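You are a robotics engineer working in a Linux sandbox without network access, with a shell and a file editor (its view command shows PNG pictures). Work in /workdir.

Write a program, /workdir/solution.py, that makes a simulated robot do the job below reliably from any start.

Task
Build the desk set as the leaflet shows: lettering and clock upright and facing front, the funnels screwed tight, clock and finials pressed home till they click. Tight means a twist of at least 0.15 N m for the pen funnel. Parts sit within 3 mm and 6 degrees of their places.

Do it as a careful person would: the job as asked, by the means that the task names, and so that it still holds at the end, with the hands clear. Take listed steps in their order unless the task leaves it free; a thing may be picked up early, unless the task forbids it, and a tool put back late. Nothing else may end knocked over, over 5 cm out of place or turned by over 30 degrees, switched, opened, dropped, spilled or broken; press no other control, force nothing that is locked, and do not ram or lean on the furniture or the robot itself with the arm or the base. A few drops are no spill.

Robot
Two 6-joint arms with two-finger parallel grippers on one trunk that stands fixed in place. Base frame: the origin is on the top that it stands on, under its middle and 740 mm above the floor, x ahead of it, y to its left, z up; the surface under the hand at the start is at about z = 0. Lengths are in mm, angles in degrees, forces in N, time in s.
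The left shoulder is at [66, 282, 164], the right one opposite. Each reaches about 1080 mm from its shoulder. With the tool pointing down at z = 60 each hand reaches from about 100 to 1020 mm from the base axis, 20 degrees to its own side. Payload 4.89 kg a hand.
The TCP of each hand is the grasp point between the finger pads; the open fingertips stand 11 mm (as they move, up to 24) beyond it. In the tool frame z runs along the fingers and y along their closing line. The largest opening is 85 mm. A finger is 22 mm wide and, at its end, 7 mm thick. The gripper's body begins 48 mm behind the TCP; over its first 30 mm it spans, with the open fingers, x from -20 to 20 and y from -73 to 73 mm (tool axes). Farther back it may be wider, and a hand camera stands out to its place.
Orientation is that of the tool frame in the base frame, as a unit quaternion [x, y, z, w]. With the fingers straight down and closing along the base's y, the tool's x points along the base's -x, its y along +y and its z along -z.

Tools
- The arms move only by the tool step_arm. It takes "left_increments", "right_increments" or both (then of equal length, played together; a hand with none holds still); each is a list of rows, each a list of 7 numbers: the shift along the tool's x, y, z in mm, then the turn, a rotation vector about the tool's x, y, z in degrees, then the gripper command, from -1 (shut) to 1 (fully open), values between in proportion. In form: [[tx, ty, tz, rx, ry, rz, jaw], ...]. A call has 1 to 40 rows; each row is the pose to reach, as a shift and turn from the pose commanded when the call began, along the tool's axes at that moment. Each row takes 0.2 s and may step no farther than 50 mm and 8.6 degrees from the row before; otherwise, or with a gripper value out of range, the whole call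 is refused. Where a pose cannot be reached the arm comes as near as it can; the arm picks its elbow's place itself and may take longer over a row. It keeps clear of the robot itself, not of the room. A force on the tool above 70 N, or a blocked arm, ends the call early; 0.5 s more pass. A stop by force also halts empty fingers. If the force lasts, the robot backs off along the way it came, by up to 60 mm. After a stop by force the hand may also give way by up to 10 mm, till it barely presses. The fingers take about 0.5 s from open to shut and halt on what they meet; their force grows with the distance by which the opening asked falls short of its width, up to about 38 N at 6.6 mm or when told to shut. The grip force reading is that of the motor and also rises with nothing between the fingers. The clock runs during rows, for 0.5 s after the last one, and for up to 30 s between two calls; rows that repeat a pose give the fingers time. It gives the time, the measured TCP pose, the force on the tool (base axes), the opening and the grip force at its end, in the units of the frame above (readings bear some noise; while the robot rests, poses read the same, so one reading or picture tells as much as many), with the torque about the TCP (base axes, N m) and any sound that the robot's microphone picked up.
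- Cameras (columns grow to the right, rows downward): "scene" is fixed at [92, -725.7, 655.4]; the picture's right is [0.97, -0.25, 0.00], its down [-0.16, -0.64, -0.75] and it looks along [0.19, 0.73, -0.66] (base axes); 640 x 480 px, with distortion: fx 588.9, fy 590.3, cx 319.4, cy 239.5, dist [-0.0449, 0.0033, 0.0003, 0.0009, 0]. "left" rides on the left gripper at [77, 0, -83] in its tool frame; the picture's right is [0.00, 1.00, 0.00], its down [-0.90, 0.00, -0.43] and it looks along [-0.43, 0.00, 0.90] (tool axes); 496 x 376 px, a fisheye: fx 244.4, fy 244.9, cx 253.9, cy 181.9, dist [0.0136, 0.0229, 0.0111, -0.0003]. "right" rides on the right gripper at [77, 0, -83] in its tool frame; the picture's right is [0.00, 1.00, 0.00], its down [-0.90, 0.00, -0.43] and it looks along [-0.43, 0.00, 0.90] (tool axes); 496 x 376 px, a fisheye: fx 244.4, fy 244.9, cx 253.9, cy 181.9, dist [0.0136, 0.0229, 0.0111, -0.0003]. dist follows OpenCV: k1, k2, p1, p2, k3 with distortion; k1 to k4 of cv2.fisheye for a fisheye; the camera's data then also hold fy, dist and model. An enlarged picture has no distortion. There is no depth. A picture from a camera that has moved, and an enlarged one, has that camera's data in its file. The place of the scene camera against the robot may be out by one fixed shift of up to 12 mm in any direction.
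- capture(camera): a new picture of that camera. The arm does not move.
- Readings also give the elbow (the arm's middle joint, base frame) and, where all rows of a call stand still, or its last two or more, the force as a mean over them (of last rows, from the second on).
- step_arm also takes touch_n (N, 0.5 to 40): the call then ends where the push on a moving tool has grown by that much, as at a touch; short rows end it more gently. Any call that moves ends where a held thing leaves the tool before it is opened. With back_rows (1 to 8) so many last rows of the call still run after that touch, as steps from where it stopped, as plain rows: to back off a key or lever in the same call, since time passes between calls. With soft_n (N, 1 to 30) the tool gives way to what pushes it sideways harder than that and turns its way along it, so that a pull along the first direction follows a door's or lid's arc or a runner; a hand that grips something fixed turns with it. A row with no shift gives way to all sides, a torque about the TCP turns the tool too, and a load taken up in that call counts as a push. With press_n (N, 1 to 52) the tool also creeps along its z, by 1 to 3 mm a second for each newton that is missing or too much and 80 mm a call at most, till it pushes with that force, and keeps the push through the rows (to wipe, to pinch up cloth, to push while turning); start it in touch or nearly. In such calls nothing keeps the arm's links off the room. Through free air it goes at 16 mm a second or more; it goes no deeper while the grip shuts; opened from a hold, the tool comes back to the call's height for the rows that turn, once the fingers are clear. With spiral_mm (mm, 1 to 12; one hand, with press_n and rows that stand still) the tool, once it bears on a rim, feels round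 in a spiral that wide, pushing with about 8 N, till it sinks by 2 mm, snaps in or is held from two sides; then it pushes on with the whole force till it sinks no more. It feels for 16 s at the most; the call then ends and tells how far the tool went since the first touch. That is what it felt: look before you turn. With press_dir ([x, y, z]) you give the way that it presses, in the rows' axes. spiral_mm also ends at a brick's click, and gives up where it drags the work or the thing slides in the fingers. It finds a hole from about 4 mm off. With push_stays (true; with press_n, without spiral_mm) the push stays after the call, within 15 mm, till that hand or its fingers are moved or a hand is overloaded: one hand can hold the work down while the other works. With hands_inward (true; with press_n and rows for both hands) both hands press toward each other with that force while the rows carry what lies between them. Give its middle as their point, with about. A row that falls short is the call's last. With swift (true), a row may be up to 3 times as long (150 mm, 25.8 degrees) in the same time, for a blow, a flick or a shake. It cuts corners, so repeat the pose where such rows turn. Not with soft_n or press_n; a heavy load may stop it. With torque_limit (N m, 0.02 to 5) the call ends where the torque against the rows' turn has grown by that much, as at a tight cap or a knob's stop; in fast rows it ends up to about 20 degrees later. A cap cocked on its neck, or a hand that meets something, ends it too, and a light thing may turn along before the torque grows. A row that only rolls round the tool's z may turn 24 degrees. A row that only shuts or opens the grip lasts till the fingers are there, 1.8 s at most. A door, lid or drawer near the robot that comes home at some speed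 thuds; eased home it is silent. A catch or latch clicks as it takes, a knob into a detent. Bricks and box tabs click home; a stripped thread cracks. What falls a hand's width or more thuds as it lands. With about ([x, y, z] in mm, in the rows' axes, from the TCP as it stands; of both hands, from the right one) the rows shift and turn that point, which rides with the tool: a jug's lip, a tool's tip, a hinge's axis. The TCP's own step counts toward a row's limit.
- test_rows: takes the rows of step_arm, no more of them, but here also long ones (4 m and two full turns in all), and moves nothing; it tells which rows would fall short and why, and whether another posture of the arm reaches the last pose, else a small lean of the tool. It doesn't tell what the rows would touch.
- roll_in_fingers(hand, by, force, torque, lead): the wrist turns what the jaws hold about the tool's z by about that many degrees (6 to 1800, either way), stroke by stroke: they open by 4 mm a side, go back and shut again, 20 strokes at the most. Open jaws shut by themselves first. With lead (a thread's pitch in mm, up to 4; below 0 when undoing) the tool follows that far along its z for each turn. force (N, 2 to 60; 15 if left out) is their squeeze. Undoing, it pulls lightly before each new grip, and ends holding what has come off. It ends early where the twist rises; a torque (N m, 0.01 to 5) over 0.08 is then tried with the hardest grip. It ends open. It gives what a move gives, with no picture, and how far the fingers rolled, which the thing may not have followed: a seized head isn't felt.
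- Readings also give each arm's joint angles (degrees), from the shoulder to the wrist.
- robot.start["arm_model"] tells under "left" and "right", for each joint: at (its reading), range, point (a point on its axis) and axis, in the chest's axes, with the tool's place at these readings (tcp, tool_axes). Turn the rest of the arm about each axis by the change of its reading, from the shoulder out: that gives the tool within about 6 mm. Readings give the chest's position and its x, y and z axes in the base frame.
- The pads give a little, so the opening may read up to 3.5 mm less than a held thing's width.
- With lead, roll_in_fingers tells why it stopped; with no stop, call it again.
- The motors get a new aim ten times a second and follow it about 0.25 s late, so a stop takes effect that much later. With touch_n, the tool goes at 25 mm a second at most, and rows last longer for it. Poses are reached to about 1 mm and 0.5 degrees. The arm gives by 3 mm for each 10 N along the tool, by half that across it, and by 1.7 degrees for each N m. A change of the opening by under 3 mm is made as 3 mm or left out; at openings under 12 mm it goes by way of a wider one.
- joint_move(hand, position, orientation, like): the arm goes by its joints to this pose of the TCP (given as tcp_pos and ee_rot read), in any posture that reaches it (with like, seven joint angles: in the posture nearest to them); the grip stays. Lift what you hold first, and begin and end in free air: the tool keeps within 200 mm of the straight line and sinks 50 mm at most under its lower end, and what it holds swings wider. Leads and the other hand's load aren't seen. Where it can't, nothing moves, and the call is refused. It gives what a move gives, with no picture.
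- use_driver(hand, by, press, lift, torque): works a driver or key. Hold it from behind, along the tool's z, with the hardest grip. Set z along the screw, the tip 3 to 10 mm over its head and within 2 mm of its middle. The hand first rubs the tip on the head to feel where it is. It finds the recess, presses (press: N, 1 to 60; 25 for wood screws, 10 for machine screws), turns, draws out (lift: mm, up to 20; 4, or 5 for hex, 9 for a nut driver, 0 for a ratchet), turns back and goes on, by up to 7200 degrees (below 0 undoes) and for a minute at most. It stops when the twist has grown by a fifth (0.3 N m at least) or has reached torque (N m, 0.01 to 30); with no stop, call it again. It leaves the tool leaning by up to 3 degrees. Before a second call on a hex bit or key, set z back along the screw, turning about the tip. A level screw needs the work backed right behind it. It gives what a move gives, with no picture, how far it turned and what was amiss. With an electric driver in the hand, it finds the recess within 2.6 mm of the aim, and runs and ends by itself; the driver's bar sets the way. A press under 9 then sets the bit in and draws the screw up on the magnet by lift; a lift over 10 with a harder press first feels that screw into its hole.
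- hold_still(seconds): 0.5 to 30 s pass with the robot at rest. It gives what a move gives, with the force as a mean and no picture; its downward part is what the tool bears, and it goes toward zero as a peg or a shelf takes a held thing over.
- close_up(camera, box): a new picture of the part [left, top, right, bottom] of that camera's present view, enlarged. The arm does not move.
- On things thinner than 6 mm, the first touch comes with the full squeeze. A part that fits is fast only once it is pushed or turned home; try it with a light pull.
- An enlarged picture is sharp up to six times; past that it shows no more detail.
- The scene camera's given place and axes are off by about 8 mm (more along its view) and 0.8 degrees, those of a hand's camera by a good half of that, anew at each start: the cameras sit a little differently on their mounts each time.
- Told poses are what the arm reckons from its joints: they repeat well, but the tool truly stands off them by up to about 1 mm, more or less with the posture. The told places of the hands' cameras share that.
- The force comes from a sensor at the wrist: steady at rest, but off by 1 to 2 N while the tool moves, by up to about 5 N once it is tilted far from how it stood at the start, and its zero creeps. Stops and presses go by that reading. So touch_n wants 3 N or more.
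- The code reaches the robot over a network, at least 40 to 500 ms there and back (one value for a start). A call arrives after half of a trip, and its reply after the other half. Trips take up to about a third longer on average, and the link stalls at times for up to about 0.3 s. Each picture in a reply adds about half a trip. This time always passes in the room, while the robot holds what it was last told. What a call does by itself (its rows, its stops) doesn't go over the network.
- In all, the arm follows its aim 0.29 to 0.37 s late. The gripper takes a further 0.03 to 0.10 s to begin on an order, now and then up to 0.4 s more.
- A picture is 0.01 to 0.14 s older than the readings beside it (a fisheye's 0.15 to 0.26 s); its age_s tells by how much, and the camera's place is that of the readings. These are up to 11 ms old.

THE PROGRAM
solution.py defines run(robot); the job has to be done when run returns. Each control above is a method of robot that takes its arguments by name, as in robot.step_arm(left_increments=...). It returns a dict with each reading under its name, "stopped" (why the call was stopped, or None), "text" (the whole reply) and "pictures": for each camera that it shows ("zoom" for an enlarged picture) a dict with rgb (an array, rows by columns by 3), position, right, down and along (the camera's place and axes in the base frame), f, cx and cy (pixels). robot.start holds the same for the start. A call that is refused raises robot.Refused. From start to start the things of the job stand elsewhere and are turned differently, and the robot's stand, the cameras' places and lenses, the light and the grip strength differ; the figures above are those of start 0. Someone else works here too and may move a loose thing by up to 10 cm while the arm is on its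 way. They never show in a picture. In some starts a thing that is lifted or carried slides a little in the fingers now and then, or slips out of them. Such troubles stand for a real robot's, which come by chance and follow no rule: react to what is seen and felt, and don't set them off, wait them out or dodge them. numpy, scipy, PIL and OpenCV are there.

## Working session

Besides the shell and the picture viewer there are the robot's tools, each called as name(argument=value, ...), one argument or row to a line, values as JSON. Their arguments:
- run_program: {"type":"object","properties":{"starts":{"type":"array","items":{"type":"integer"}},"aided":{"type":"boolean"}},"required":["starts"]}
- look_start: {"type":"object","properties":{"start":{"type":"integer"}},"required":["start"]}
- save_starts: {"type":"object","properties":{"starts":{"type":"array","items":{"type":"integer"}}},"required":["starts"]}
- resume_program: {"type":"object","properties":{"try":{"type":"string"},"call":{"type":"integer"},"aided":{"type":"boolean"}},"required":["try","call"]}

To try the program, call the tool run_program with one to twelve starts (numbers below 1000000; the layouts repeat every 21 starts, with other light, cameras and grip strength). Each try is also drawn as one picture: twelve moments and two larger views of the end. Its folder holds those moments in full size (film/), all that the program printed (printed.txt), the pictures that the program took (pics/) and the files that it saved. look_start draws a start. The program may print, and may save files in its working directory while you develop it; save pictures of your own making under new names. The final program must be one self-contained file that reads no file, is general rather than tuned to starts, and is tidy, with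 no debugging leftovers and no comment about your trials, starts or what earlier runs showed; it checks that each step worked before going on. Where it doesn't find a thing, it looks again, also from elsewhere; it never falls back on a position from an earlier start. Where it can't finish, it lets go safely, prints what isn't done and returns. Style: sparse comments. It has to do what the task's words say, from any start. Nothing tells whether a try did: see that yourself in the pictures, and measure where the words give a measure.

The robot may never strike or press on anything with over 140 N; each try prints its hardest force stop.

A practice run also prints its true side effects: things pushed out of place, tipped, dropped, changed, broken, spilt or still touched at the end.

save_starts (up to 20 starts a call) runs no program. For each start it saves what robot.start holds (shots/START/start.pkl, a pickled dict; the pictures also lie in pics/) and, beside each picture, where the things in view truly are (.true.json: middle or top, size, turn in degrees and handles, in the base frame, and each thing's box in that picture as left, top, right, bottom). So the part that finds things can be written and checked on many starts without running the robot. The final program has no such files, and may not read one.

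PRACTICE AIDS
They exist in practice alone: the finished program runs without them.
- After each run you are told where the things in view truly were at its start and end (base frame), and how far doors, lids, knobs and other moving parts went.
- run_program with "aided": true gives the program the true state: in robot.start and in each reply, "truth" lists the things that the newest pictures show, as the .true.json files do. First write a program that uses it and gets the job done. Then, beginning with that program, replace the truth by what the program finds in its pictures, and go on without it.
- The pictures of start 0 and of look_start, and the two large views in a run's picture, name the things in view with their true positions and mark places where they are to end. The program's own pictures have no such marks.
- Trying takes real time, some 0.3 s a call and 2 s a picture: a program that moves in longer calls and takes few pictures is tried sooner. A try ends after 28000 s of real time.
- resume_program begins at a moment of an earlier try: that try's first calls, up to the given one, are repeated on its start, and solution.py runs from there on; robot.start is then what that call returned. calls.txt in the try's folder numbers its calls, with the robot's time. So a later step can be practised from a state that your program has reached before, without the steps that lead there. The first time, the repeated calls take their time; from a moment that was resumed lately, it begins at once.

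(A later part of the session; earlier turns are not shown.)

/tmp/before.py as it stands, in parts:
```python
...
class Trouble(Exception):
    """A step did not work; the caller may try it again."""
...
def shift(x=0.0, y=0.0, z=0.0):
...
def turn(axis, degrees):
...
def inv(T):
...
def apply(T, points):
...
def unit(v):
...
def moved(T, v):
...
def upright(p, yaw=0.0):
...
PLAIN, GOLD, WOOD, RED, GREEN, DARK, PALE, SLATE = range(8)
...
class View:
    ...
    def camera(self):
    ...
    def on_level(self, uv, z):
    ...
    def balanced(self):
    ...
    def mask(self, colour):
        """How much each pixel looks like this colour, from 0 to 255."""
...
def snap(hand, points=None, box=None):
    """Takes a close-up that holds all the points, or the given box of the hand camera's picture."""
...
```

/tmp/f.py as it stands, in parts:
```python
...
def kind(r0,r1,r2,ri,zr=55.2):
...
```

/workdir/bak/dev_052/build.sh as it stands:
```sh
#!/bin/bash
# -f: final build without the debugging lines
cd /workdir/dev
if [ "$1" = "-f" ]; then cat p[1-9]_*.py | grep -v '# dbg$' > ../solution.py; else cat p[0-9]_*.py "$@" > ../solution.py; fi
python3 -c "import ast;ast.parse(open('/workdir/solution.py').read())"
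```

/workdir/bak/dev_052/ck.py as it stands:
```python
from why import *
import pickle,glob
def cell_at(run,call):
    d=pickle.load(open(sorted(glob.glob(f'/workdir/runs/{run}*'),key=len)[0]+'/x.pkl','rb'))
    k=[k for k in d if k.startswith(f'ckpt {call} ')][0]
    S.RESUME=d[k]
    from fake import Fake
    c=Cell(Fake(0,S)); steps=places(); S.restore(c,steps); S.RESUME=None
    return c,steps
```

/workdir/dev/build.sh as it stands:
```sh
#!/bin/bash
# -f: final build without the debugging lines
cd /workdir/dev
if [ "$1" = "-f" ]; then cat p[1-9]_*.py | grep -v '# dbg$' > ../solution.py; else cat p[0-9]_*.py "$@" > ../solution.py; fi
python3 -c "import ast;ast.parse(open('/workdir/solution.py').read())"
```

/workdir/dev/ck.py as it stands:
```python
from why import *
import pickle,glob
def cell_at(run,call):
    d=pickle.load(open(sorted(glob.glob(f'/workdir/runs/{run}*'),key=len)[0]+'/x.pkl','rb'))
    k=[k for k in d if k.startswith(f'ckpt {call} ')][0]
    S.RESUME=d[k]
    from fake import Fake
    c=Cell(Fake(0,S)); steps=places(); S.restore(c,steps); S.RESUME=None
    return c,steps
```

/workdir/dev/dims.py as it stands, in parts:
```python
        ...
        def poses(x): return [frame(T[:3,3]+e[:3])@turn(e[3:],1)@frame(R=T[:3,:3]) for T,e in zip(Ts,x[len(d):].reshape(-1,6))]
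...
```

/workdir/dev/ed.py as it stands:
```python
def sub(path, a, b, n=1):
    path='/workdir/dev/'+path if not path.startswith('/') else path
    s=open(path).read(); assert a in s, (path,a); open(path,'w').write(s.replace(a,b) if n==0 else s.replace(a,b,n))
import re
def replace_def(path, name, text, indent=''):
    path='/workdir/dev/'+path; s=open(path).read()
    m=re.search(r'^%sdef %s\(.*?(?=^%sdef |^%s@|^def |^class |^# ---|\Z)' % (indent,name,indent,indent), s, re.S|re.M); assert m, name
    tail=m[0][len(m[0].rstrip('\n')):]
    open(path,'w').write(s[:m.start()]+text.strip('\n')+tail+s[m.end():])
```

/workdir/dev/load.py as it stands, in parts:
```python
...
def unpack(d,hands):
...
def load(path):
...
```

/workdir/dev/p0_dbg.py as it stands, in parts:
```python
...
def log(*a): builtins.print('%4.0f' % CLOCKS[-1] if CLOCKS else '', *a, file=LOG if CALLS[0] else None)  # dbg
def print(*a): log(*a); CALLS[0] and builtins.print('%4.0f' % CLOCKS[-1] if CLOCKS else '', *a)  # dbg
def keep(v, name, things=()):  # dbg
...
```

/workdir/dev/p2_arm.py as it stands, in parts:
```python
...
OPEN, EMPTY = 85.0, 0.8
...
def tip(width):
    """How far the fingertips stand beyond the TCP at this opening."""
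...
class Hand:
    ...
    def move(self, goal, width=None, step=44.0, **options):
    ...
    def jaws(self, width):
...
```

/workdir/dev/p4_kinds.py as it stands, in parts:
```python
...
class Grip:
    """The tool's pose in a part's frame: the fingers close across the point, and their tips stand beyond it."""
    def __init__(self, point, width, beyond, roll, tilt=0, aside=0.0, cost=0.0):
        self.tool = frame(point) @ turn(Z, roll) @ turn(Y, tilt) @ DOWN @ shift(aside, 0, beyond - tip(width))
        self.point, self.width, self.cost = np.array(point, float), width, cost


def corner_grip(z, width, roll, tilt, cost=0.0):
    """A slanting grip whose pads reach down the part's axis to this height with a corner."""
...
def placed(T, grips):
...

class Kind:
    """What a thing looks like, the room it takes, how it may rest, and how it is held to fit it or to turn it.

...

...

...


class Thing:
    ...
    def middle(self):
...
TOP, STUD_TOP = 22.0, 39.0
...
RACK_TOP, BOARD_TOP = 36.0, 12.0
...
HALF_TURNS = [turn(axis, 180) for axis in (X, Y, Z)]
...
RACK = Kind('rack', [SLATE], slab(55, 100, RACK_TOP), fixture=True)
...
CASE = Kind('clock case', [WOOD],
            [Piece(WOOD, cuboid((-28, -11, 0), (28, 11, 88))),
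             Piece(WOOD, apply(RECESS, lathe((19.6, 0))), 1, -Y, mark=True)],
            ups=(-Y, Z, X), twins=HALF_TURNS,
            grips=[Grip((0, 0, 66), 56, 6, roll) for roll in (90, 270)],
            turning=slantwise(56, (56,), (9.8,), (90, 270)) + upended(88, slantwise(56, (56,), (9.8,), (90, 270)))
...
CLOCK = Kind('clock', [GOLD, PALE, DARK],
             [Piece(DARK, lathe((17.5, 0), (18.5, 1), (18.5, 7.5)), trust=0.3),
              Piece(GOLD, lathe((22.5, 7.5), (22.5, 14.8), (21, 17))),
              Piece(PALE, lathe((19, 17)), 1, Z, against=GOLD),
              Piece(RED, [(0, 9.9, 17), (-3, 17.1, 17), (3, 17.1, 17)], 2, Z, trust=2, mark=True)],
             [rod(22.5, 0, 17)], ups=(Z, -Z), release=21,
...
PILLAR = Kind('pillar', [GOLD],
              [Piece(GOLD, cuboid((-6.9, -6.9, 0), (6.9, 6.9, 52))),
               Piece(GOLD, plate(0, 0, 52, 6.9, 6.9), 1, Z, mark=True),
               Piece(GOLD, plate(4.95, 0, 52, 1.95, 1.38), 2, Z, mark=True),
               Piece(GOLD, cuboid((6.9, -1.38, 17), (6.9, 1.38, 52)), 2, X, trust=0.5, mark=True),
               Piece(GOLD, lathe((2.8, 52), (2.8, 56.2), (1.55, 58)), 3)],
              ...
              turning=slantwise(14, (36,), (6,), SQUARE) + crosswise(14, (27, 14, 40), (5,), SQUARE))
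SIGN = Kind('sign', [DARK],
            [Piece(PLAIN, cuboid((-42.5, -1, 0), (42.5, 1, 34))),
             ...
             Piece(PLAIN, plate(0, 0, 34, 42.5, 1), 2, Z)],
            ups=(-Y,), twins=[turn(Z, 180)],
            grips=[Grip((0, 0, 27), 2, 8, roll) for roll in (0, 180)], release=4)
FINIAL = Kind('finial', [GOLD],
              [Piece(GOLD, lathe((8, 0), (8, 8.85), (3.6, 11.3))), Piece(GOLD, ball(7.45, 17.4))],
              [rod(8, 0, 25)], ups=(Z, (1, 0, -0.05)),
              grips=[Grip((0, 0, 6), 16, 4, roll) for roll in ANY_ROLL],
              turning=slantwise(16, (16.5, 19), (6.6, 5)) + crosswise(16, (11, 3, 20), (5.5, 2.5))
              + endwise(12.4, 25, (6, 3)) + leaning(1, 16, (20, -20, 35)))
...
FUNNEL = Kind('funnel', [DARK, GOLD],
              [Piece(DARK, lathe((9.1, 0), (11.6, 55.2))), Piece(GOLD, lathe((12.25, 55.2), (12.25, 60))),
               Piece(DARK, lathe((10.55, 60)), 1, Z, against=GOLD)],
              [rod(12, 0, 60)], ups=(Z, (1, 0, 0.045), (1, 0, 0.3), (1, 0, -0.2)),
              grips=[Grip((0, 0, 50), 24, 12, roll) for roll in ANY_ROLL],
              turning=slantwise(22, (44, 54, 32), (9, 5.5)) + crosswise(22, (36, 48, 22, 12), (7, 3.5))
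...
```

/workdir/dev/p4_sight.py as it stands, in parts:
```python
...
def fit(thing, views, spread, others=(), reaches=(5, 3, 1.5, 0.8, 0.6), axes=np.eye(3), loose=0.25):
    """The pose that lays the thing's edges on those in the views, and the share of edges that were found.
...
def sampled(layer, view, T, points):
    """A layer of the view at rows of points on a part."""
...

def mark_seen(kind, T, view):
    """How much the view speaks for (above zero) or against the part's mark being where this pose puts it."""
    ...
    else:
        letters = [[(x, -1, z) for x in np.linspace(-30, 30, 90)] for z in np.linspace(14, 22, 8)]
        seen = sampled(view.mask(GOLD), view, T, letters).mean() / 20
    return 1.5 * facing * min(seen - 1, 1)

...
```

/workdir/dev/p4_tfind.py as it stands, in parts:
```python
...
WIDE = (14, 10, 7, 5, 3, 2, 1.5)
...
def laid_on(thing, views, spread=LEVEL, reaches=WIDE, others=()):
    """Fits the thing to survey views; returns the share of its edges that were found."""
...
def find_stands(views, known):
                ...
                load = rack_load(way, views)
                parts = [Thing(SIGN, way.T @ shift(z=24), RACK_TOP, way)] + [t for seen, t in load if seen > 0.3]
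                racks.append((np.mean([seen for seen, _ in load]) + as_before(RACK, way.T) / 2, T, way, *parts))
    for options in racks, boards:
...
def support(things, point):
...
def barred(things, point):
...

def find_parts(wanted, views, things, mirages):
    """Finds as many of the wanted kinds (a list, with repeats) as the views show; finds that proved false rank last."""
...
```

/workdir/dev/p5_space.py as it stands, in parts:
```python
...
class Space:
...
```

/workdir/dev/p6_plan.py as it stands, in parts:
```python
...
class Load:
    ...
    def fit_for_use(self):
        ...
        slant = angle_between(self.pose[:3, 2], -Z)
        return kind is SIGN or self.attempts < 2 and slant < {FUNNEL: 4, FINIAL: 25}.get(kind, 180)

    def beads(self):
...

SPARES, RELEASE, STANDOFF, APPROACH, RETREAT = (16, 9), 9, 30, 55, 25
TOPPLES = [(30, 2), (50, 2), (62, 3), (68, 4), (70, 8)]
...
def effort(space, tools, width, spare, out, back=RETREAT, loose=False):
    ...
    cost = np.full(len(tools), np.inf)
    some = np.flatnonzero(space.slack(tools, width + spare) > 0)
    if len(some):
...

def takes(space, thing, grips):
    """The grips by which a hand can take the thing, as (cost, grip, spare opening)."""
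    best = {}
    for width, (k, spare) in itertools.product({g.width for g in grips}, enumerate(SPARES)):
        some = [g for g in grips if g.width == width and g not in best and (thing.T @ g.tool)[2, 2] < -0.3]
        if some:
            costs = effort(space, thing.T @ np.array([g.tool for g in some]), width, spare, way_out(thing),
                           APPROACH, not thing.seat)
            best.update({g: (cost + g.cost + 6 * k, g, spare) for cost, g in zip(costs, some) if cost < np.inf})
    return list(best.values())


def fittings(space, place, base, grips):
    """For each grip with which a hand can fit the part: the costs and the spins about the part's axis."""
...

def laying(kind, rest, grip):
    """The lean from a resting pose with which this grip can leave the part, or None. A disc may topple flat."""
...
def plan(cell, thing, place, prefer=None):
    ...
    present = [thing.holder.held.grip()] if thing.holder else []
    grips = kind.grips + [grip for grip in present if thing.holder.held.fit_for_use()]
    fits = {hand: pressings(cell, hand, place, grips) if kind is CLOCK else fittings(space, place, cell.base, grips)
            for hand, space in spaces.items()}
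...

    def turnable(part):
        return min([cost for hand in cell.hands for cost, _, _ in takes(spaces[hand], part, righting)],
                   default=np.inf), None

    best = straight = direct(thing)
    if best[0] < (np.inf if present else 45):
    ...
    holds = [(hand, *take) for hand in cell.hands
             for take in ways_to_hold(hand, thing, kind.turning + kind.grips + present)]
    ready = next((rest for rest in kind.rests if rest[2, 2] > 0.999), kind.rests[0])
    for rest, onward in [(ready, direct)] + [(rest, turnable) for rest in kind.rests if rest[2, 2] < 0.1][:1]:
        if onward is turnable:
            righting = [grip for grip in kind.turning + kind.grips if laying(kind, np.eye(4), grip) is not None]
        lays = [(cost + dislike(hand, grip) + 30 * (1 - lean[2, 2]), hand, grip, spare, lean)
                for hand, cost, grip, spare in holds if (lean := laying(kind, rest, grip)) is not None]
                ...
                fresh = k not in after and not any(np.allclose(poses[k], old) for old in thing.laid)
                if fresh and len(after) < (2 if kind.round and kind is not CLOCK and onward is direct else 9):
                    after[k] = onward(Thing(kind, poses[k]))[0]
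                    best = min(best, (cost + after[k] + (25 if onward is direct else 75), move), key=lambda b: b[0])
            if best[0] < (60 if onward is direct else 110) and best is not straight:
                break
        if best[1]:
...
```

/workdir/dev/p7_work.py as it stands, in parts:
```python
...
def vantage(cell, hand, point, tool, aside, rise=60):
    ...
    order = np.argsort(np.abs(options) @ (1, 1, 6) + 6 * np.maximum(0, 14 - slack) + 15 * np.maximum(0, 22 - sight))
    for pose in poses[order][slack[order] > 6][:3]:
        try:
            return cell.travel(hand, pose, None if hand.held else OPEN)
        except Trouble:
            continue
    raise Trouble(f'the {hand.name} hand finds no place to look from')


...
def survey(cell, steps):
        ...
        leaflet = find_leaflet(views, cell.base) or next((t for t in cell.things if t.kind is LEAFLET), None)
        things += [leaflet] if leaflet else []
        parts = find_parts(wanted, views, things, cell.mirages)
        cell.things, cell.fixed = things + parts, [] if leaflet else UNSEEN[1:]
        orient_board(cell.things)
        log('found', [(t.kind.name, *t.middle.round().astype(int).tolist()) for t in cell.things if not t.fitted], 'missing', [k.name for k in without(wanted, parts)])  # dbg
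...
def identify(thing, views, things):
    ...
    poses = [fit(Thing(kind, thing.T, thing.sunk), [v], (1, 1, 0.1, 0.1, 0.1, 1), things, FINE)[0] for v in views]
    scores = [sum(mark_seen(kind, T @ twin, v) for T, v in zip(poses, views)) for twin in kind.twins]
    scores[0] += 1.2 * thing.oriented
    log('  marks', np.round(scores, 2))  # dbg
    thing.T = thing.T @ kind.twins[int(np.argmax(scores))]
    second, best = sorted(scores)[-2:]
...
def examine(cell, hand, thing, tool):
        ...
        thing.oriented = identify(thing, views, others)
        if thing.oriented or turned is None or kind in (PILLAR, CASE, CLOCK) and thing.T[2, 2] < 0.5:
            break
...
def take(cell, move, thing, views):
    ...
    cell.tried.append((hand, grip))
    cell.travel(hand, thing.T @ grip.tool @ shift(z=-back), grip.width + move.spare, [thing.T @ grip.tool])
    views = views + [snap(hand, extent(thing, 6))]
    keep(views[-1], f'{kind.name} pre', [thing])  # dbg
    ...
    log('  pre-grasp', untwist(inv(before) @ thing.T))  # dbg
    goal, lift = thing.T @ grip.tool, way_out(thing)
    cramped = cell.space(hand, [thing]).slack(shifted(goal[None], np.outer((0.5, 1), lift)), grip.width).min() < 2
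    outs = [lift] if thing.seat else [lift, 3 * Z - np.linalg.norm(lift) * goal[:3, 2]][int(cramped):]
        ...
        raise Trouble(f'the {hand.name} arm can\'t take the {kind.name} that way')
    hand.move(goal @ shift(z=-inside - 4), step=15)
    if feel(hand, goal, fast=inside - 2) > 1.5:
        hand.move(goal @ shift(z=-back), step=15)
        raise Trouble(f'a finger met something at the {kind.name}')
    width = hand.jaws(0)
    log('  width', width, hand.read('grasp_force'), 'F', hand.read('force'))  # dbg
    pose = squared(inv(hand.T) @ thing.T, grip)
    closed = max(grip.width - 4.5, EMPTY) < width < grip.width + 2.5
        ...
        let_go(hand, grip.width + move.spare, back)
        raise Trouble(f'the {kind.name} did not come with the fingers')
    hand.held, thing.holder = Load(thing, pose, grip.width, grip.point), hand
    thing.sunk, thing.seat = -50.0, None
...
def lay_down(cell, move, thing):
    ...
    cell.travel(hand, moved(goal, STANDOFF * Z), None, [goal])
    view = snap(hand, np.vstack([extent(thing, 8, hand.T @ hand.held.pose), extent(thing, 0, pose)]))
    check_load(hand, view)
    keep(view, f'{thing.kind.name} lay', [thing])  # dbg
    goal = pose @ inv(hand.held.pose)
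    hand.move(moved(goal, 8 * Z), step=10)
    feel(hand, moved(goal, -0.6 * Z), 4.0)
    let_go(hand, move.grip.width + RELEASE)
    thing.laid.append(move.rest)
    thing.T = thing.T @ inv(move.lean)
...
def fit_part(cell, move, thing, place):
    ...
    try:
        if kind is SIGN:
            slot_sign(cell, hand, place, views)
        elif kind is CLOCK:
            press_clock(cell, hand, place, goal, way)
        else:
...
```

```bash
cd /workdir; cat > /tmp/e1.py <<'E'
import sys; sys.path.insert(0, '/workdir/dev')
from ed import *
sub('p4_kinds.py', '''        self.point, self.width, self.cost = np.array(point, float), width, cost
''', '''        self.point, self.width, self.cost = np.array(point, float), width, cost
        self.lean, self.spares = np.eye(4), (16, 9)
''')
sub('p4_kinds.py', '''class Kind:
''', '''def edgewise(rest):
    """Grips on the long edges of the sign as it lies."""
    return placed(inv(rest), [Grip((x, 0, 1), 34, 0.55, roll, cost=abs(x) / 2) for x in (0, 20, -20) for roll in (0, 180)]
                  + [corner_grip(0.45, 34, roll, tilt, abs(tilt)) for roll in (0, 180) for tilt in (15, -15, 35, -35)])


def prying(rest):
    """Grips on the faces of the sign as it lies with its top edge over a ledge. The lower finger gives it a lean."""
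    grips = [Grip((0, 0, 27), 2, 4, roll) for roll in (0, 180)]
    for grip in grips:
        grip.lean, grip.spares = inv(rest) @ shift(y=-17) @ turn(X, 19) @ shift(y=17) @ rest, (27,)
    return grips


class Kind:
''')
sub('p4_kinds.py', '''SIGN = Kind('sign', [DARK],''', '''FACE_UP = shift(0, -17, 1) @ turn(X, -90)
FACE_DOWN = FACE_UP @ turn(Z, 180)
PRY_FACE_UP, PRY_FACE_DOWN = prying(FACE_UP), prying(FACE_DOWN)
SIGN = Kind('sign', [DARK],''')
sub('p4_kinds.py', '''            ups=(-Y,), twins=[turn(Z, 180)],
            grips=[Grip((0, 0, 27), 2, 8, roll) for roll in (0, 180)], release=4)''', '''            ups=(-Y,), twins=HALF_TURNS, release=4,
            grips=[Grip((0, 0, 27), 2, 8, roll) for roll in (0, 180)],
            turning=edgewise(FACE_UP) + edgewise(FACE_DOWN) + PRY_FACE_DOWN)''')

sub('p4_sight.py', '''def mark_seen(kind, T, view):''', '''def lettering():
    """The sign's word, at four pixels to the millimetre."""
    ink = cv2.putText(np.zeros((120, 900), np.uint8), 'RECEPTION', (10, 100), cv2.FONT_HERSHEY_TRIPLEX, 3, 255, 7)
    x, y, width, height = cv2.boundingRect(ink)
    return np.float32(cv2.resize(ink[y:y + height, x:x + width], (258, 34), interpolation=cv2.INTER_AREA))


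def mark_seen(kind, T, view):''')
sub('p4_sight.py', '''        letters = [[(x, -1, z) for x in np.linspace(-30, 30, 90)] for z in np.linspace(14, 22, 8)]
        seen = sampled(view.mask(GOLD), view, T, letters).mean() / 20
''', '''        face = [[(x, -1, z) for x in np.arange(-36, 36, 0.25)] for z in np.arange(26, 9, -0.25)]
        warmth = sampled(view.balanced[..., 0] - view.balanced[..., 2], view, T, face)
        seen = cv2.matchTemplate(warmth, lettering(), cv2.TM_CCOEFF_NORMED).max() / 0.27
''')

sub('p4_tfind.py', '''                parts = [Thing(SIGN, way.T @ shift(z=24), RACK_TOP, way)] + [t for seen, t in load if seen > 0.3]
''', '''                parts = [t for seen, t in load if seen > 0.3]
''')
sub('p4_tfind.py', '''def find_parts(wanted, views, things, mirages):''', '''def patches_like_sign(view, things):
    """The level poses of patches of the sign's size that are darker or lighter than all round them."""
    for light in np.geomspace(0.1, 1.6, 45):
        contours = cv2.findContours(np.uint8(view.balanced[..., 1] > light), cv2.RETR_LIST, cv2.CHAIN_APPROX_NONE)[0]
        for uv in [contour[:, 0] for contour in contours if 100 < len(contour) < 700]:
            level = support(things, view.on_level(uv.mean(0), 15))[0]
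            rim = np.float32(view.on_level(uv, level + 2)[:, :2])
            (x, y), sides, yaw = cv2.minAreaRect(rim)
            if 68 < max(sides) < 102 and 24 < min(sides) < 44 and cv2.contourArea(rim) > 0.8 * np.prod(sides):
                yield upright((x, y, level), yaw + 90 * (sides[0] < sides[1]))


def find_sign(views, things, mirages):
    """A list of the sign, if any. Edge-on it hardly shows, so it is taken to be in the rack unless it is seen fallen."""
    found = [(0.6, Thing(SIGN, t.T @ shift(z=24), RACK_TOP, t)) for t in things if t.kind is RACK]
    guesses = {tuple(T[:2, 3] // 12): T for view in views for T in patches_like_sign(view, things)}
    for T, rest in itertools.product(guesses.values(), (FACE_UP, FACE_DOWN)):
        sign = Thing(SIGN, T @ rest)
        if not barred(things, sign.middle + Z):
            found.append((laid_on(sign, views, (6, 6, 6, 12, 12, 6), WIDE[1:], things), sign))
            sign.seat = support(things, sign.middle)[1]
    found = [(score - 0.2 * doubts(sign, mirages), sign) for score, sign in found]
    return [sign for score, sign in sorted(found, key=lambda f: f[0])[-1:] if score > 0.3]


def find_parts(wanted, views, things, mirages):''')

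sub('p7_work.py', '''        things += [leaflet] if leaflet else []
''', '''        things += [leaflet] if leaflet else []
        signs = find_sign(views, things, cell.mirages) if SIGN in wanted else []
        things, wanted = things + signs, without(wanted, signs)
''')
sub('p7_work.py', '''    scores = [sum(mark_seen(kind, T @ twin, v) for T, v in zip(poses, views)) for twin in kind.twins]
''', '''    twins = [twin for twin in kind.twins if thing.sunk < 0 or twin[2, 2] > 0]
    scores = [sum(mark_seen(kind, T @ twin, v) for T, v in zip(poses, views)) for twin in twins]
''')
sub('p7_work.py', "thing.T @ kind.twins[int(np.argmax(scores))]", "thing.T @ twins[int(np.argmax(scores))]")
sub('p7_work.py', "kind in (PILLAR, CASE, CLOCK) and thing.T[2, 2] < 0.5", "kind in (PILLAR, CASE, CLOCK, SIGN) and thing.T[2, 2] < 0.5")
sub('p7_work.py', '''    for pose in poses[order][slack[order] > 6][:3]:
        try:
            return cell.travel(hand, pose, None if hand.held else OPEN)
        except Trouble:
            continue
    raise Trouble(f'the {hand.name} hand finds no place to look from')
''', '''    why = Trouble(f'the {hand.name} hand finds no place to look from')
    for pose in poses[order][slack[order] > 6][:3]:
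        try:
            return cell.travel(hand, pose, None if hand.held else OPEN)
        except Trouble as trouble:
            why = trouble
    raise why
''')
sub('p7_work.py', '''    cell.travel(hand, thing.T @ grip.tool @ shift(z=-back), grip.width + move.spare, [thing.T @ grip.tool])
''', '''    goal = thing.T @ grip.lean @ grip.tool
    cell.travel(hand, goal @ shift(z=-back), grip.width + move.spare, [goal])
''')
sub('p7_work.py', '''    goal, lift = thing.T @ grip.tool, way_out(thing)
''', '''    goal, lift = thing.T @ grip.lean @ grip.tool, way_out(thing)
''')
sub('p7_work.py', '''    hand.move(goal @ shift(z=-inside - 4), step=15)
''', '''    # The edges of the lying sign are so low that the fingertips have to brush the ground.
    goal = moved(goal, -Z * (kind is SIGN and grip.width > 2))
    hand.move(goal @ shift(z=-inside - 4), step=15)
''')
sub('p7_work.py', "pose = squared(inv(hand.T) @ thing.T, grip)", "pose = squared(inv(hand.T) @ thing.T @ grip.lean, grip)")
sub('p7_work.py', '''        raise Trouble(f'the {kind.name} did not come with the fingers')
''', '''        cell.mirages += [thing] * (kind is SIGN and width < EMPTY and thing.sunk > 0)
        raise (Lost if kind is SIGN else Trouble)(f'the {kind.name} did not come with the fingers')
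''')
sub('p7_work.py', '''    view = snap(hand, np.vstack([extent(thing, 8, hand.T @ hand.held.pose), extent(thing, 0, pose)]))
    check_load(hand, view)
    keep(view, f'{thing.kind.name} lay', [thing])  # dbg
''', '''    view = snap(hand, np.vstack([extent(thing, 8, hand.T @ hand.held.pose), extent(thing, 0, pose)]))
    if thing.kind is not SIGN:
        check_load(hand, view)
    keep(view, f'{thing.kind.name} lay', [thing])  # dbg
''')
sub('p7_work.py', "let_go(hand, move.grip.width + RELEASE)\n    thing.laid", "let_go(hand, move.grip.width + move.grip.spares[-1])\n    thing.laid")

sub('p6_plan.py', '''        return kind is SIGN or self.attempts < 2 and slant < {FUNNEL: 4, FINIAL: 25}.get(kind, 180)
''', '''        if kind is SIGN:
            return self.thing.oriented and slant < 25
        return self.attempts < 2 and slant < {FUNNEL: 4, FINIAL: 25}.get(kind, 180)
''')
sub('p6_plan.py', "SPARES, RELEASE, STANDOFF, APPROACH, RETREAT = (16, 9), 9, 30, 55, 25", "RELEASE, STANDOFF, APPROACH, RETREAT = 9, 30, 55, 25")
replace_def('p6_plan.py', 'takes', '''
def takes(space, thing, grips):
    """The grips by which a hand can take the thing, as (cost, grip, spare opening)."""
    best, tools = {}, {g: thing.T @ g.lean @ g.tool for g in grips}
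    for width, spare in sorted({(g.width, spare) for g in grips for spare in g.spares}, reverse=True):
        some = [g for g in grips if g.width == width and spare in g.spares and g not in best and tools[g][2, 2] < -0.3]
        if some:
            costs = effort(space, np.array([tools[g] for g in some]), width, spare, way_out(thing),
                           APPROACH, not thing.seat)
            best.update({g: (cost + g.cost + 6 * (spare < g.spares[0]), g, spare)
                         for cost, g in zip(costs, some) if cost < np.inf})
    return list(best.values())
''')
sub('p6_plan.py', '''def laying(kind, rest, grip):''', '''def ledges(cell):
    """Places at the rack's edges where the sign can lie so far out that a finger gets under it."""
    spots = [((0, -96), 180)] + [((side * 51, y), -90 * side) for side in (1, -1) for y in (-57, -20, 20)]
    return [t.T @ upright((*at, RACK_TOP), yaw) for t in cell.things if t.kind is RACK for at, yaw in spots]


def laying(kind, rest, grip):''')
sub('p6_plan.py', '''    grips = kind.grips + [grip for grip in present if thing.holder.held.fit_for_use()]
''', '''    usual = PRY_FACE_UP if kind is SIGN and thing.T[2, 2] < 0.9 else kind.grips
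    grips = usual + [grip for grip in present if thing.holder.held.fit_for_use()]
''')
sub('p6_plan.py', '''    def turnable(part):
        return min([cost for hand in cell.hands for cost, _, _ in takes(spaces[hand], part, righting)],
                   default=np.inf), None

''', '''    def turnable(part, grips):
        return min([cost for hand in cell.hands for cost, _, _ in takes(spaces[hand], part, grips)], default=np.inf)

    def onto(ledge):
        """The carries of the sign to a ledge. One that lies face down is taken there to be turned over."""
        for rest, after in ((ledge @ FACE_UP, 25 + direct(Thing(kind, ledge @ FACE_UP))[0]),
                            (ledge @ FACE_DOWN, 150 + turnable(Thing(kind, ledge @ FACE_DOWN), PRY_FACE_DOWN))):
            after += 15 * sum(np.allclose(rest, old) for old in thing.laid)
            for hand, cost, grip, spare in holds:
                lean = PRY_FACE_UP[0].lean if grip.spares[-1] > RELEASE else np.eye(4)
                tool = rest @ lean @ grip.tool
                if tool[2, 2] < -0.3 and after < np.inf:
                    cost += effort(spaces[hand], tool[None], grip.width, grip.spares[-1], STANDOFF * Z)[0]
                    yield cost + dislike(hand, grip) + after, Move(hand, grip, spare, rest=rest, lean=lean)

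''')
sub('p6_plan.py', '''             for take in ways_to_hold(hand, thing, kind.turning + kind.grips + present)]
''', '''             for take in ways_to_hold(hand, thing, kind.turning + usual + present)]
    if kind is SIGN:
        return min([best] + [way for ledge in ledges(cell) for way in onto(ledge)], key=lambda way: way[0])
''')
sub('p6_plan.py', '''    for rest, onward in [(ready, direct)] + [(rest, turnable) for rest in kind.rests if rest[2, 2] < 0.1][:1]:
        if onward is turnable:
            righting = [grip for grip in kind.turning + kind.grips if laying(kind, np.eye(4), grip) is not None]
''', '''    righting = [grip for grip in kind.turning + usual if laying(kind, np.eye(4), grip) is not None]
    for rest, last in [(ready, True)] + [(rest, False) for rest in kind.rests if rest[2, 2] < 0.1][:1]:
''')
sub('p6_plan.py', '''                if fresh and len(after) < (2 if kind.round and kind is not CLOCK and onward is direct else 9):
                    after[k] = onward(Thing(kind, poses[k]))[0]
                    best = min(best, (cost + after[k] + (25 if onward is direct else 75), move), key=lambda b: b[0])
            if best[0] < (60 if onward is direct else 110) and best is not straight:
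''', '''                if fresh and len(after) < (2 if kind.round and kind is not CLOCK and last else 9):
                    part = Thing(kind, poses[k])
                    after[k] = 25 + direct(part)[0] if last else 75 + turnable(part, righting)
                    best = min(best, (cost + after[k], move), key=lambda b: b[0])
            if best[0] < (60 if last else 110) and best is not straight:
''')
E
python3 /tmp/e1.py && dev/build.sh && cat > dev/tletters.py <<'E'
from load import *
from builtins import print
front, back = [], []
for run in sorted(glob.glob('/workdir/runs/05[02]_*') + glob.glob('/workdir/runs/04[69]_*')):
    V, H = load(run + '/x.pkl')
    pre = [v for k, v in V.items() if k.endswith('sign pre')]
    if not pre or '79' in run: continue
    true = pre[0].extra['things'][0][1]
    for k, v in V.items():
        if k.endswith(' sign'):
            T = fit(Thing(SIGN, true, RACK_TOP), [v], (1, 1, 0.1, 0.1, 0.1, 1), (), FINE)[0]
            f = -unit(apply(inv(T), v.camera[:3, 3]) - SIGN.middle)[1]
            if abs(f) > 0.15:
                (front if f > 0 else back).append((round(abs(f), 2), round(float(mark_seen(SIGN, T if f > 0 else T @ turn(Z, 180), v)), 2)))
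    del V
print('front', len(front), sorted(front, key=lambda x: x[1])[:8]); print('back', len(back), sorted(back, key=lambda x: x[1])[-8:])
E
./py dev/tletters.py
```

```text
front 46 [(np.float64(0.44), 1.5), (np.float64(0.44), 1.5), (np.float64(0.43), 1.5), (np.float64(0.43), 1.5), (np.float64(0.43), 1.5), (np.float64(0.42), 1.5), (np.float64(0.43), 1.5), (np.float64(0.43), 1.5)]
back 0 []
```

```bash
cd /workdir; cat > dev/tsign2.py <<'E'
from load import *
from builtins import print
KINDS={k.name:k for k in vars(S).values() if isinstance(k,Kind)}
def test(run, lo, hi, ck=0):
    path = sorted(glob.glob(f'/workdir/runs/{run}*'), key=len)[0] + '/x.pkl'
    D = pickle.load(open(path, 'rb')); hands = {}
    views = [unpack(d, hands) for k, d in D.items() if k.endswith('survey') and lo <= int(k[:3]) <= hi]
    cks = [k for k in D if k.startswith('ckpt')]
    c = D[cks[0] if not ck else next(k for k in cks if k.startswith(f'ckpt {ck} '))]
    for h, saved in zip(('left', 'right'), c['hands']): hands[h].lens, hands[h].white = saved[0], saved[1]
    things = [Thing(KINDS[n], T, sunk) for n, T, sunk, seat, _ in c['things'] if KINDS[n].fixture or sunk > 0 and n != 'sign']
    t0 = time.time(); scores = []
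    real = S.laid_on
    def spy(thing, *a):
        s = real(thing, *a); scores.append((round(s, 2), thing.middle.round().tolist(), round(float(thing.T[2, 1]), 2))); return s
    S.laid_on = spy
    found = find_sign(views, things, [])
    S.laid_on = real
    print(run, len(views), '%.1fs' % (time.time() - t0), [(t.middle.round(1).tolist(), t.sunk) for t in found], len(scores), sorted(scores)[::-1][:3])
if __name__ == '__main__':
    if sys.argv[1] == '79':
        test('052_start79', 96, 113, 340); test('052_start79', 119, 136, 375)
    else:
        for r in sys.argv[1:]:
            for p in sorted(glob.glob(f'/workdir/runs/{r}*')): test(p.split('/')[-1], 0, 17)
E
./py dev/tsign2.py 79; ./py dev/tsign2.py 050 052
```

```text
052_start79 18 3.8s [([240.5, 284.5, -1.2], -50.0)] 2 [(0.98, [240.0, 284.0, -1.0], 1.0), (0.0, [240.0, 284.0, 0.0], -1.0)]
052_start79 18 3.4s [([240.3, 284.8, -1.7], -50.0)] 2 [(1.0, [240.0, 285.0, -2.0], 1.0), (0.0, [240.0, 284.0, -0.0], -1.0)]
050_start50 18 3.9s [([220.0, 41.8, 14.7], -50.0)] 4 [(0.72, [220.0, 42.0, 15.0], 1.0), (0.45, [428.0, -297.0, 14.0], 0.92), (0.33, [431.0, -299.0, 6.0], -0.93)]
050_start52 18 3.2s [([419.2, -176.6, 1.0], -50.0)] 2 [(0.71, [419.0, -177.0, 1.0], 0.92), (0.2, [420.0, -177.0, -0.0], -0.94)]
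050_start53 18 3.0s [([249.2, 165.2, 41.0], 36.0)] 0 []
050_start55 18 2.9s [([328.0, 218.0, 41.0], 36.0)] 0 []
050_start59 18 3.0s [([322.5, 128.9, 41.0], 36.0)] 0 []
050_start60 18 2.8s [([352.6, 97.1, 41.0], 36.0)] 0 []
050_start61 18 2.5s [([241.3, 94.1, 41.0], 36.0)] 0 []
050_start63 18 3.8s [([360.5, 224.4, 41.0], 36.0)] 4 [(0.51, [361.0, 19.0, 1.0], 0.97), (0.39, [288.0, -215.0, 18.0], 0.93), (0.39, [286.0, -211.0, 19.0], -0.84)]
050_start64 18 3.6s [([286.7, 220.0, 41.0], 36.0)] 4 [(0.52, [363.0, -39.0, 7.0], 1.0), (0.31, [359.0, 42.0, 2.0], 0.97), (0.01, [360.0, 42.0, 1.0], -0.98)]
050_start65 18 3.0s [([240.3, 100.6, 41.0], 36.0)] 2 [(0.4, [407.0, -262.0, 13.0], 0.77), (0.3, [408.0, -262.0, 10.0], -0.88)]
050_start66 18 3.3s [([-59.4, 559.2, 3.7], -50.0)] 6 [(0.76, [-59.0, 559.0, 4.0], 0.97), (0.64, [-61.0, 561.0, 3.0], -0.95), (0.53, [388.0, -229.0, 8.0], 0.81)]
050_start67 18 3.3s [([309.0, 223.1, 36.3], -50.0)] 2 [(0.76, [309.0, 223.0, 36.0], 0.51), (0.47, [315.0, 223.0, 39.0], -0.87)]
052_start68 18 3.1s [([271.7, 157.8, 41.0], 36.0)] 2 [(0.55, [285.0, 158.0, 31.0], -0.71), (0.48, [288.0, 159.0, 36.0], 0.98)]
052_start69 18 3.6s [([343.3, 230.5, 35.0], -50.0)] 8 [(0.83, [343.0, 231.0, 35.0], 0.41), (0.68, [345.0, 231.0, 31.0], -0.59), (0.47, [363.0, 53.0, -2.0], 1.0)]
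052_start70 18 3.0s [([194.9, 166.3, 41.0], 36.0)] 0 []
052_start71 18 3.5s [([219.6, 41.6, 15.5], -50.0)] 4 [(0.68, [220.0, 42.0, 16.0], 1.0), (0.41, [430.0, -297.0, 12.0], 0.77), (0.29, [431.0, -296.0, 10.0], -0.87)]
052_start72 18 2.7s [([273.9, 243.2, 41.0], 36.0)] 0 []
052_start73 18 3.3s [([417.7, -175.1, 0.3], -50.0)] 2 [(0.65, [418.0, -175.0, 0.0], 0.93), (0.27, [417.0, -175.0, -0.0], -0.94)]
052_start74 18 3.2s [([248.0, 166.5, 41.0], 36.0)] 0 []
052_start75 18 3.9s [([171.2, 182.0, 41.0], 36.0)] 4 [(0.54, [263.0, -52.0, 13.0], 0.74), (0.49, [263.0, -51.0, 14.0], -0.7), (0.45, [347.0, -345.0, 9.0], 0.98)]
052_start76 18 2.3s [([-61.4, 560.5, 5.2], -50.0)] 2 [(0.74, [-61.0, 560.0, 5.0], 0.97), (0.69, [-62.0, 561.0, 4.0], -0.94)]
052_start77 18 3.7s [([-61.7, 564.7, 4.2], -50.0)] 6 [(0.79, [-62.0, 565.0, 4.0], 0.94), (0.68, [-63.0, 564.0, 6.0], -0.94), (0.66, [331.0, -206.0, -1.0], 0.97)]
052_start78 18 3.0s [([263.8, 237.1, 41.0], 36.0)] 0 []
052_start79 18 3.1s [([323.4, 419.4, 41.0], 36.0)] 0 []
```

```bash
cd /workdir; cat > /tmp/e2.py <<'E'
import sys; sys.path.insert(0, '/workdir/dev')
from ed import *
replace_def('p4_tfind.py', 'find_sign', '''
def find_sign(views, things, mirages):
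    """The sign, as a list. Edge-on it hardly shows, so it counts as racked till it has been handled or missed."""
    found = [(1.05, Thing(SIGN, t.T @ shift(z=24), RACK_TOP, t)) for t in things if t.kind is RACK]
    if any(t.kind is SIGN for t in mirages):
        guesses = {tuple(T[:2, 3] // 12): T for view in views for T in patches_like_sign(view, things)}
        for T, rest in itertools.product(guesses.values(), (FACE_UP, FACE_DOWN)):
            sign = Thing(SIGN, T @ rest)
            share = laid_on(sign, views, (6, 6, 6, 12, 12, 6), WIDE[1:], things)
            sign.seat = support(things, sign.middle)[1]
            found += [(share, sign)] * (not barred(things, sign.middle * [1, 1, 0] + 5 * Z))
    found = [(score - 0.22 * doubts(sign, mirages), sign) for score, sign in found]
    return [sign for score, sign in sorted(found, key=lambda f: f[0])[-1:] if score > 0.45]
''')
sub('p7_work.py', '''        cell.mirages += [thing] * (kind is SIGN and width < EMPTY and thing.sunk > 0)
''', '')
sub('p7_work.py', '''    width = hand.jaws(0)
    log('  width',''', '''    if kind is SIGN:
        cell.mirages.append(copy(thing))
    width = hand.jaws(0)
    log('  width',''')
E
python3 /tmp/e2.py && dev/build.sh; sed -i 's/find_sign(views, things, \[\])/find_sign(views, things, [Thing(SIGN, t.T @ shift(z=24)) for t in things if t.kind is RACK])/' dev/tsign2.py; ./py dev/tsign2.py 79
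cat > dev/tledge.py <<'E'
from ck import *
from builtins import print
import time
for run in sys.argv[1:]:
  for p in sorted(glob.glob(f'/workdir/runs/{run}*')):
    d = pickle.load(open(p + '/x.pkl', 'rb'))
    k = [k for k in d if k.startswith('ckpt') and k.endswith(' sign') and 'held' not in k]
    del d
    if not k: continue
    c, steps = cell_at(p.split('/')[-1], int(k[0].split()[1]))
    place = next(s for s in steps if s.kind is SIGN); sign = c.loose(SIGN)[0]
    out = []
    t0 = time.time()
    for rest, grips in ((FACE_UP, PRY_FACE_UP), (FACE_DOWN, PRY_FACE_DOWN)):
        row = ''
        for ledge in ledges(c):
            part = Thing(SIGN, ledge @ rest, seat=c.things[1])
            row += ' ' + ''.join(str(len(takes(c.space(h, [sign]), part, grips))) for h in c.hands)
        out.append(row)
    sign.sunk, sign.seat = -50, None
    spot = free_spots(c, sign)[0]
    for rest in FACE_UP, FACE_DOWN:
        sign.T = upright(spot, 30) @ rest
        cost, move = plan(c, sign, place)
        out.append('%.0f %s' % (cost, move and move.hand.name))
    print(p.split('/')[-1], *out, '%.0fs' % (time.time() - t0), sep=' | ')
E
./py dev/tledge.py 052 050
```

```text
052_start79 18 3.1s [([240.5, 284.5, -1.2], -50.0)] 2 [(0.98, [240.0, 284.0, -1.0], 1.0), (0.0, [240.0, 284.0, 0.0], -1.0)]
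052_start79 18 2.9s [([240.3, 284.8, -1.7], -50.0)] 2 [(1.0, [240.0, 285.0, -2.0], 1.0), (0.0, [240.0, 284.0, -0.0], -1.0)]
052_start68 |  00 00 00 00 00 00 00 |  00 00 00 00 00 00 00 | inf None | inf None | 1s
052_start69 |  00 00 00 10 00 00 00 |  00 00 00 10 00 00 00 | 42 right | 160 right | 1s
052_start70 |  00 00 00 00 00 00 00 |  00 00 00 00 00 00 00 | inf None | inf None | 1s
052_start71 |  00 10 20 20 00 00 00 |  00 10 20 20 00 00 00 | 32 right | 150 right | 2s
052_start72 |  00 00 00 00 00 00 00 |  00 00 00 00 00 00 00 | inf None | inf None | 1s
052_start73 |  00 10 20 20 00 00 00 |  00 10 20 20 00 00 00 | 32 left | 150 left | 2s
052_start74 |  00 00 00 00 00 00 00 |  00 00 00 00 00 00 00 | inf None | inf None | 1s
052_start75 |  00 00 00 00 00 00 00 |  00 00 00 00 00 00 00 | inf None | inf None | 0s
052_start76 |  00 00 00 10 00 00 00 |  00 00 00 10 00 00 00 | 41 right | 160 right | 1s
052_start77 |  00 00 10 20 00 00 00 |  00 00 10 20 00 00 00 | 32 right | 150 right | 1s
052_start78 |  00 00 00 20 00 00 00 |  00 00 00 20 00 00 00 | 48 right | 160 right | 1s
052_start79 |  00 20 20 00 00 00 00 |  00 20 20 00 00 00 00 | 42 right | 152 right | 2s
050_start50 |  00 10 20 20 00 00 00 |  00 10 20 20 00 00 00 | 32 right | 150 right | 3s
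050_start52 |  00 10 20 20 00 00 00 |  00 10 20 20 00 00 00 | 32 left | 150 left | 2s
050_start53 |  00 00 00 00 00 00 00 |  00 00 00 00 00 00 00 | inf None | inf None | 2s
050_start55 |  00 00 00 10 00 00 00 |  00 00 00 10 00 00 00 | 41 right | 160 right | 1s
050_start59 |  00 00 00 00 10 20 20 |  00 00 00 00 10 20 20 | 34 right | 152 right | 2s
050_start60 |  00 00 20 20 20 20 20 |  00 00 20 20 20 20 20 | 33 left | 151 left | 3s
050_start61 |  00 00 00 00 20 20 20 |  00 00 00 00 20 20 20 | 32 right | 150 right | 3s
050_start63 |  00 00 20 20 00 00 00 |  00 00 20 20 00 00 00 | 32 right | 150 right | 4s
050_start64 |  00 00 00 00 00 10 20 |  00 00 00 00 00 10 20 | 37 right | 154 right | 4s
050_start65 |  00 00 00 00 00 00 10 |  00 00 00 00 00 00 10 | 43 right | 160 right | 3s
050_start66 |  00 00 20 20 00 00 00 |  00 00 20 20 00 00 00 | 38 right | 157 right | 2s
050_start67 |  00 00 00 00 00 00 00 |  00 00 00 00 00 00 00 | inf None | inf None | 2s
```

```bash
cd /workdir; cat > dev/tledge2.py <<'E'
from ck import *
from builtins import print
import time
def grips_for(al):
    a = np.radians(al); w = 40
    for _ in range(9): d = tip(2) - tip(w); w = 2 * (1 + (34 * np.sin(a) + 1 + d * np.sin(a)) / np.cos(a))
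    u = 17 - (w / 2 - 1) * np.sin(a) - d * np.cos(a)
    grips = [Grip((0, 0, 30), 2, 4, roll) for roll in (0, 180)]
    for g in grips: g.lean, g.spares = inv(FACE_UP) @ shift(0, u, 34 * np.sin(a) + 1) @ turn(X, al) @ shift(y=-17) @ FACE_UP, (round(w + 2),)
    print(al, w, u, 34 * np.sin(a) + 1)
    return grips
G = [grips_for(a) for a in (19, 26, 33, 40)]
for run in sys.argv[1:]:
  for p in sorted(glob.glob(f'/workdir/runs/{run}*')):
    d = pickle.load(open(p + '/x.pkl', 'rb'))
    k = [k for k in d if k.startswith('ckpt') and k.endswith(' sign') and 'held' not in k]
    del d
    if not k: continue
    c, steps = cell_at(p.split('/')[-1], int(k[0].split()[1]))
    place = next(s for s in steps if s.kind is SIGN); sign = c.loose(SIGN)[0]
    out = []
    bl = [c.base.T @ upright((*at, TOP), yaw) for at, yaw in [((116, 0), -90), ((-116, 0), 90), ((75, 54), 0), ((-75, 54), 0)]]
    for L in ledges(c), bl:
      for grips in G:
        out.append(''.join(str(min(9, sum(len(takes(c.space(h, [sign]), Thing(SIGN, ledge @ FACE_UP, seat=c.things[1]), grips)) for h in c.hands))) for ledge in L))
    print(p.split('/')[-1], *out, sep=' | ')
E
./py dev/tledge2.py 052 050
```

```text
19 27.80360805891276 12.423261295917209 12.069317251543328
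26 38.83146171600516 7.599851220655623 15.90461899082863
33 53.51545120481737 -0.2385408517037355 19.51772719051092
40 81.14405922907592 -17.3258846899231 22.854778729342335
052_start68 | 0000000 | 0001000 | 0022000 | 0444020 | 0000 | 0000 | 0000 | 2044
052_start69 | 0001000 | 0012000 | 0444000 | 0444000 | 0000 | 0000 | 2000 | 2044
052_start70 | 0000000 | 0002000 | 0444000 | 0444000 | 0000 | 0000 | 0000 | 0044
052_start71 | 0122000 | 0322000 | 0444000 | 0444000 | 0000 | 0000 | 2000 | 2000
052_start72 | 0000000 | 0000000 | 0002000 | 0444000 | 0000 | 0000 | 0000 | 2020
052_start73 | 0122000 | 0122000 | 0444000 | 0444200 | 0000 | 0020 | 0044 | 0044
052_start74 | 0000000 | 0002000 | 0222000 | 0442000 | 0000 | 0000 | 0024 | 0244
052_start75 | 0000000 | 0000000 | 0002000 | 1024000 | 0000 | 0000 | 0000 | 0000
052_start76 | 0001000 | 0001001 | 0044001 | 0444001 | 0000 | 0000 | 2004 | 2044
052_start77 | 0012000 | 0013000 | 0444002 | 0444022 | 0002 | 0042 | 0144 | 0044
052_start78 | 0002000 | 0012000 | 0222000 | 0444000 | 0000 | 0000 | 0300 | 0400
052_start79 | 0220000 | 0222000 | 0432000 | 0444000 | 2002 | 2002 | 2402 | 2402
050_start50 | 0122000 | 0322000 | 0443000 | 0444000 | 0000 | 0000 | 2000 | 2000
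050_start52 | 0122000 | 0122000 | 0444000 | 0444200 | 0000 | 0000 | 0044 | 0044
050_start53 | 0000000 | 0002000 | 0222000 | 0442000 | 0000 | 0000 | 0024 | 0244
050_start55 | 0001000 | 0001001 | 0044001 | 0444001 | 0000 | 0000 | 2004 | 2044
050_start59 | 0000122 | 0100122 | 1442122 | 1444122 | 0000 | 0000 | 0000 | 0444
050_start60 | 0022222 | 0222222 | 0222222 | 0224444 | 0020 | 0020 | 0040 | 4040
050_start61 | 0000222 | 0000222 | 0000444 | 2044444 | 0000 | 0000 | 0000 | 4000
050_start63 | 0022000 | 0124002 | 0144002 | 0444012 | 0000 | 0000 | 0000 | 4022
050_start64 | 0000012 | 0100002 | 0442002 | 1444002 | 0000 | 0000 | 2000 | 2044
050_start65 | 0000001 | 0000001 | 0120223 | 0244223 | 0000 | 0000 | 0001 | 0402
050_start66 | 0012000 | 0022001 | 0222001 | 0244001 | 0000 | 0000 | 0000 | 2000
050_start67 | 0000000 | 0001000 | 0222000 | 0444000 | 0000 | 0000 | 0002 | 2044
```

```bash
cd /workdir; cat > /tmp/e3.py <<'E'
import sys; sys.path.insert(0, '/workdir/dev')
from ed import *
replace_def('p4_kinds.py', 'edgewise', '''
def edgewise(rest):
    """Grips on the long edges of the lying sign."""
    straight = [Grip((x, 0, 1), 34, 0.55, roll, cost=abs(x) / 2) for x in (0, 20, -20) for roll in (0, 180)]
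    return placed(inv(rest), straight + [corner_grip(0.45, 34, roll, tilt, abs(tilt))
                                         for roll in (0, 180) for tilt in (15, -15, 35, -35)])
''')
replace_def('p4_kinds.py', 'prying', '''
def tipped(rest, back):
    """The lean of the lying sign once its top edge is raised, and moved so far back."""
    return inv(rest) @ shift(0, 17 - back, 19.5) @ turn(X, 33) @ shift(y=-17) @ rest


def prying(rest):
    """Grips on the faces of the sign as it lies with its top edge over a ledge: the lower finger tips it up."""
    grips = [Grip((0, 0, 30), 2, 4, roll) for roll in (0, 180)]
    for grip in grips:
        grip.lean, grip.spares = tipped(rest, 17.2), (55,)
    return grips
''')
sub('p6_plan.py', "lean = PRY_FACE_UP[0].lean if grip.spares[-1] > RELEASE else np.eye(4)", "lean = tipped(FACE_UP, 5.5) if grip in PRY_FACE_UP + PRY_FACE_DOWN else np.eye(4)")
sub('p6_plan.py', "some = np.flatnonzero(space.slack(tools, width + spare) > 0)", "some = np.flatnonzero(np.min([space.slack(tools, width + more) for more in range(spare, -1, -17)], 0) > 0)")
E
python3 /tmp/e3.py && dev/build.sh; ./py dev/tledge.py 052; grep -n "spare" dev/p[67]*.py | cut -c1-150
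```

```text
052_start68 |  00 00 20 20 00 00 00 |  00 00 20 20 00 00 00 | 41 right | 160 right | 7s
052_start69 |  00 22 22 22 00 00 00 |  00 22 22 22 00 00 00 | 28 right | 150 right | 6s
052_start70 |  00 22 22 22 00 00 00 |  00 22 22 22 00 00 00 | 29 right | 151 right | 4s
052_start71 |  00 22 22 22 00 00 00 |  00 22 22 22 00 00 00 | 28 right | 150 right | 3s
052_start72 |  00 00 00 20 00 00 00 |  00 00 00 20 00 00 00 | 54 right | 173 right | 3s
052_start73 |  00 22 22 22 00 00 00 |  00 22 22 22 00 00 00 | 28 left | 150 left | 4s
052_start74 |  00 20 20 20 00 00 00 |  00 20 20 20 00 00 00 | 31 right | 150 right | 2s
052_start75 |  00 00 00 11 00 00 00 |  00 00 00 11 00 00 00 | 44 right | 166 right | 2s
052_start76 |  00 00 22 22 00 00 10 |  00 00 22 22 00 00 10 | 31 right | 150 right | 2s
052_start77 |  00 22 22 22 00 00 02 |  00 22 22 22 00 00 02 | 32 right | 150 right | 4s
052_start78 |  00 20 20 20 00 00 00 |  00 20 20 20 00 00 00 | 31 right | 150 right | 2s
052_start79 |  00 22 21 20 00 00 00 |  00 22 21 20 00 00 00 | 31 right | 152 right | 5s
dev/p6_plan.py:66:    def __init__(self, hand, grip, spare, spin=np.eye(4), rest=None, lean=None):
dev/p6_plan.py:67:        self.hand, self.grip, self.spare, self.spin, self.rest, self.lean = hand, grip, spare, spin, rest, lean
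dev/p6_plan.py:81:def effort(space, tools, width, spare, out, back=RETREAT, loose=False):
dev/p6_plan.py:87:    some = np.flatnonzero(np.min([space.slack(tools, width + more) for more in range(spare, -1, -17)], 0) > 0)
dev/p6_plan.py:90:                            min(width + spare, OPEN))
dev/p6_plan.py:107:    """The grips by which a hand can take the thing, as (cost, grip, spare opening)."""
dev/p6_plan.py:109:    for width, spare in sorted({(g.width, spare) for g in grips for spare in g.spares}, reverse=True):
dev/p6_plan.py:110:        some = [g for g in grips if g.width == width and spare in g.spares and g not in best and tools[g][2, 2] < -0.3]
dev/p6_plan.py:112:            costs = effort(space, np.array([tools[g] for g in some]), width, spare, way_out(thing),
dev/p6_plan.py:114:            best.update({g: (cost + g.cost + 6 * (spare < g.spares[0]), g, spare)
dev/p6_plan.py:265:            for cost, grip, spare in ways_to_hold(hand, part, list(fits[hand])):
dev/p6_plan.py:271:                moves.append((cost + costs.min(), Move(hand, grip, spare, spins[costs.argmin()])))
dev/p6_plan.py:282:            for hand, cost, grip, spare in holds:
dev/p6_plan.py:286:                    cost += effort(spaces[hand], tool[None], grip.width, grip.spares[-1], STANDOFF * Z)[0]
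dev/p6_plan.py:287:                    yield cost + dislike(hand, grip) + after, Move(hand, grip, spare, rest=rest, lean=lean)
dev/p6_plan.py:299:        lays = [(cost + dislike(hand, grip) + 30 * (1 - lean[2, 2]), hand, grip, spare, lean)
dev/p6_plan.py:300:                for hand, cost, grip, spare in holds if (lean := laying(kind, rest, grip)) is not None]
dev/p6_plan.py:303:            for cost, hand, grip, spare, lean in sorted(lays, key=lambda lay: lay[0])[:6]:
dev/p6_plan.py:307:                ways += [(c, k, Move(hand, grip, spare, rest=poses[k], lean=lean))
dev/p7_work.py:231:    cell.travel(hand, goal @ shift(z=-back), grip.width + move.spare, [goal])
dev/p7_work.py:259:        let_go(hand, grip.width + move.spare, back)
dev/p7_work.py:348:    let_go(hand, move.grip.width + move.grip.spares[-1])
```

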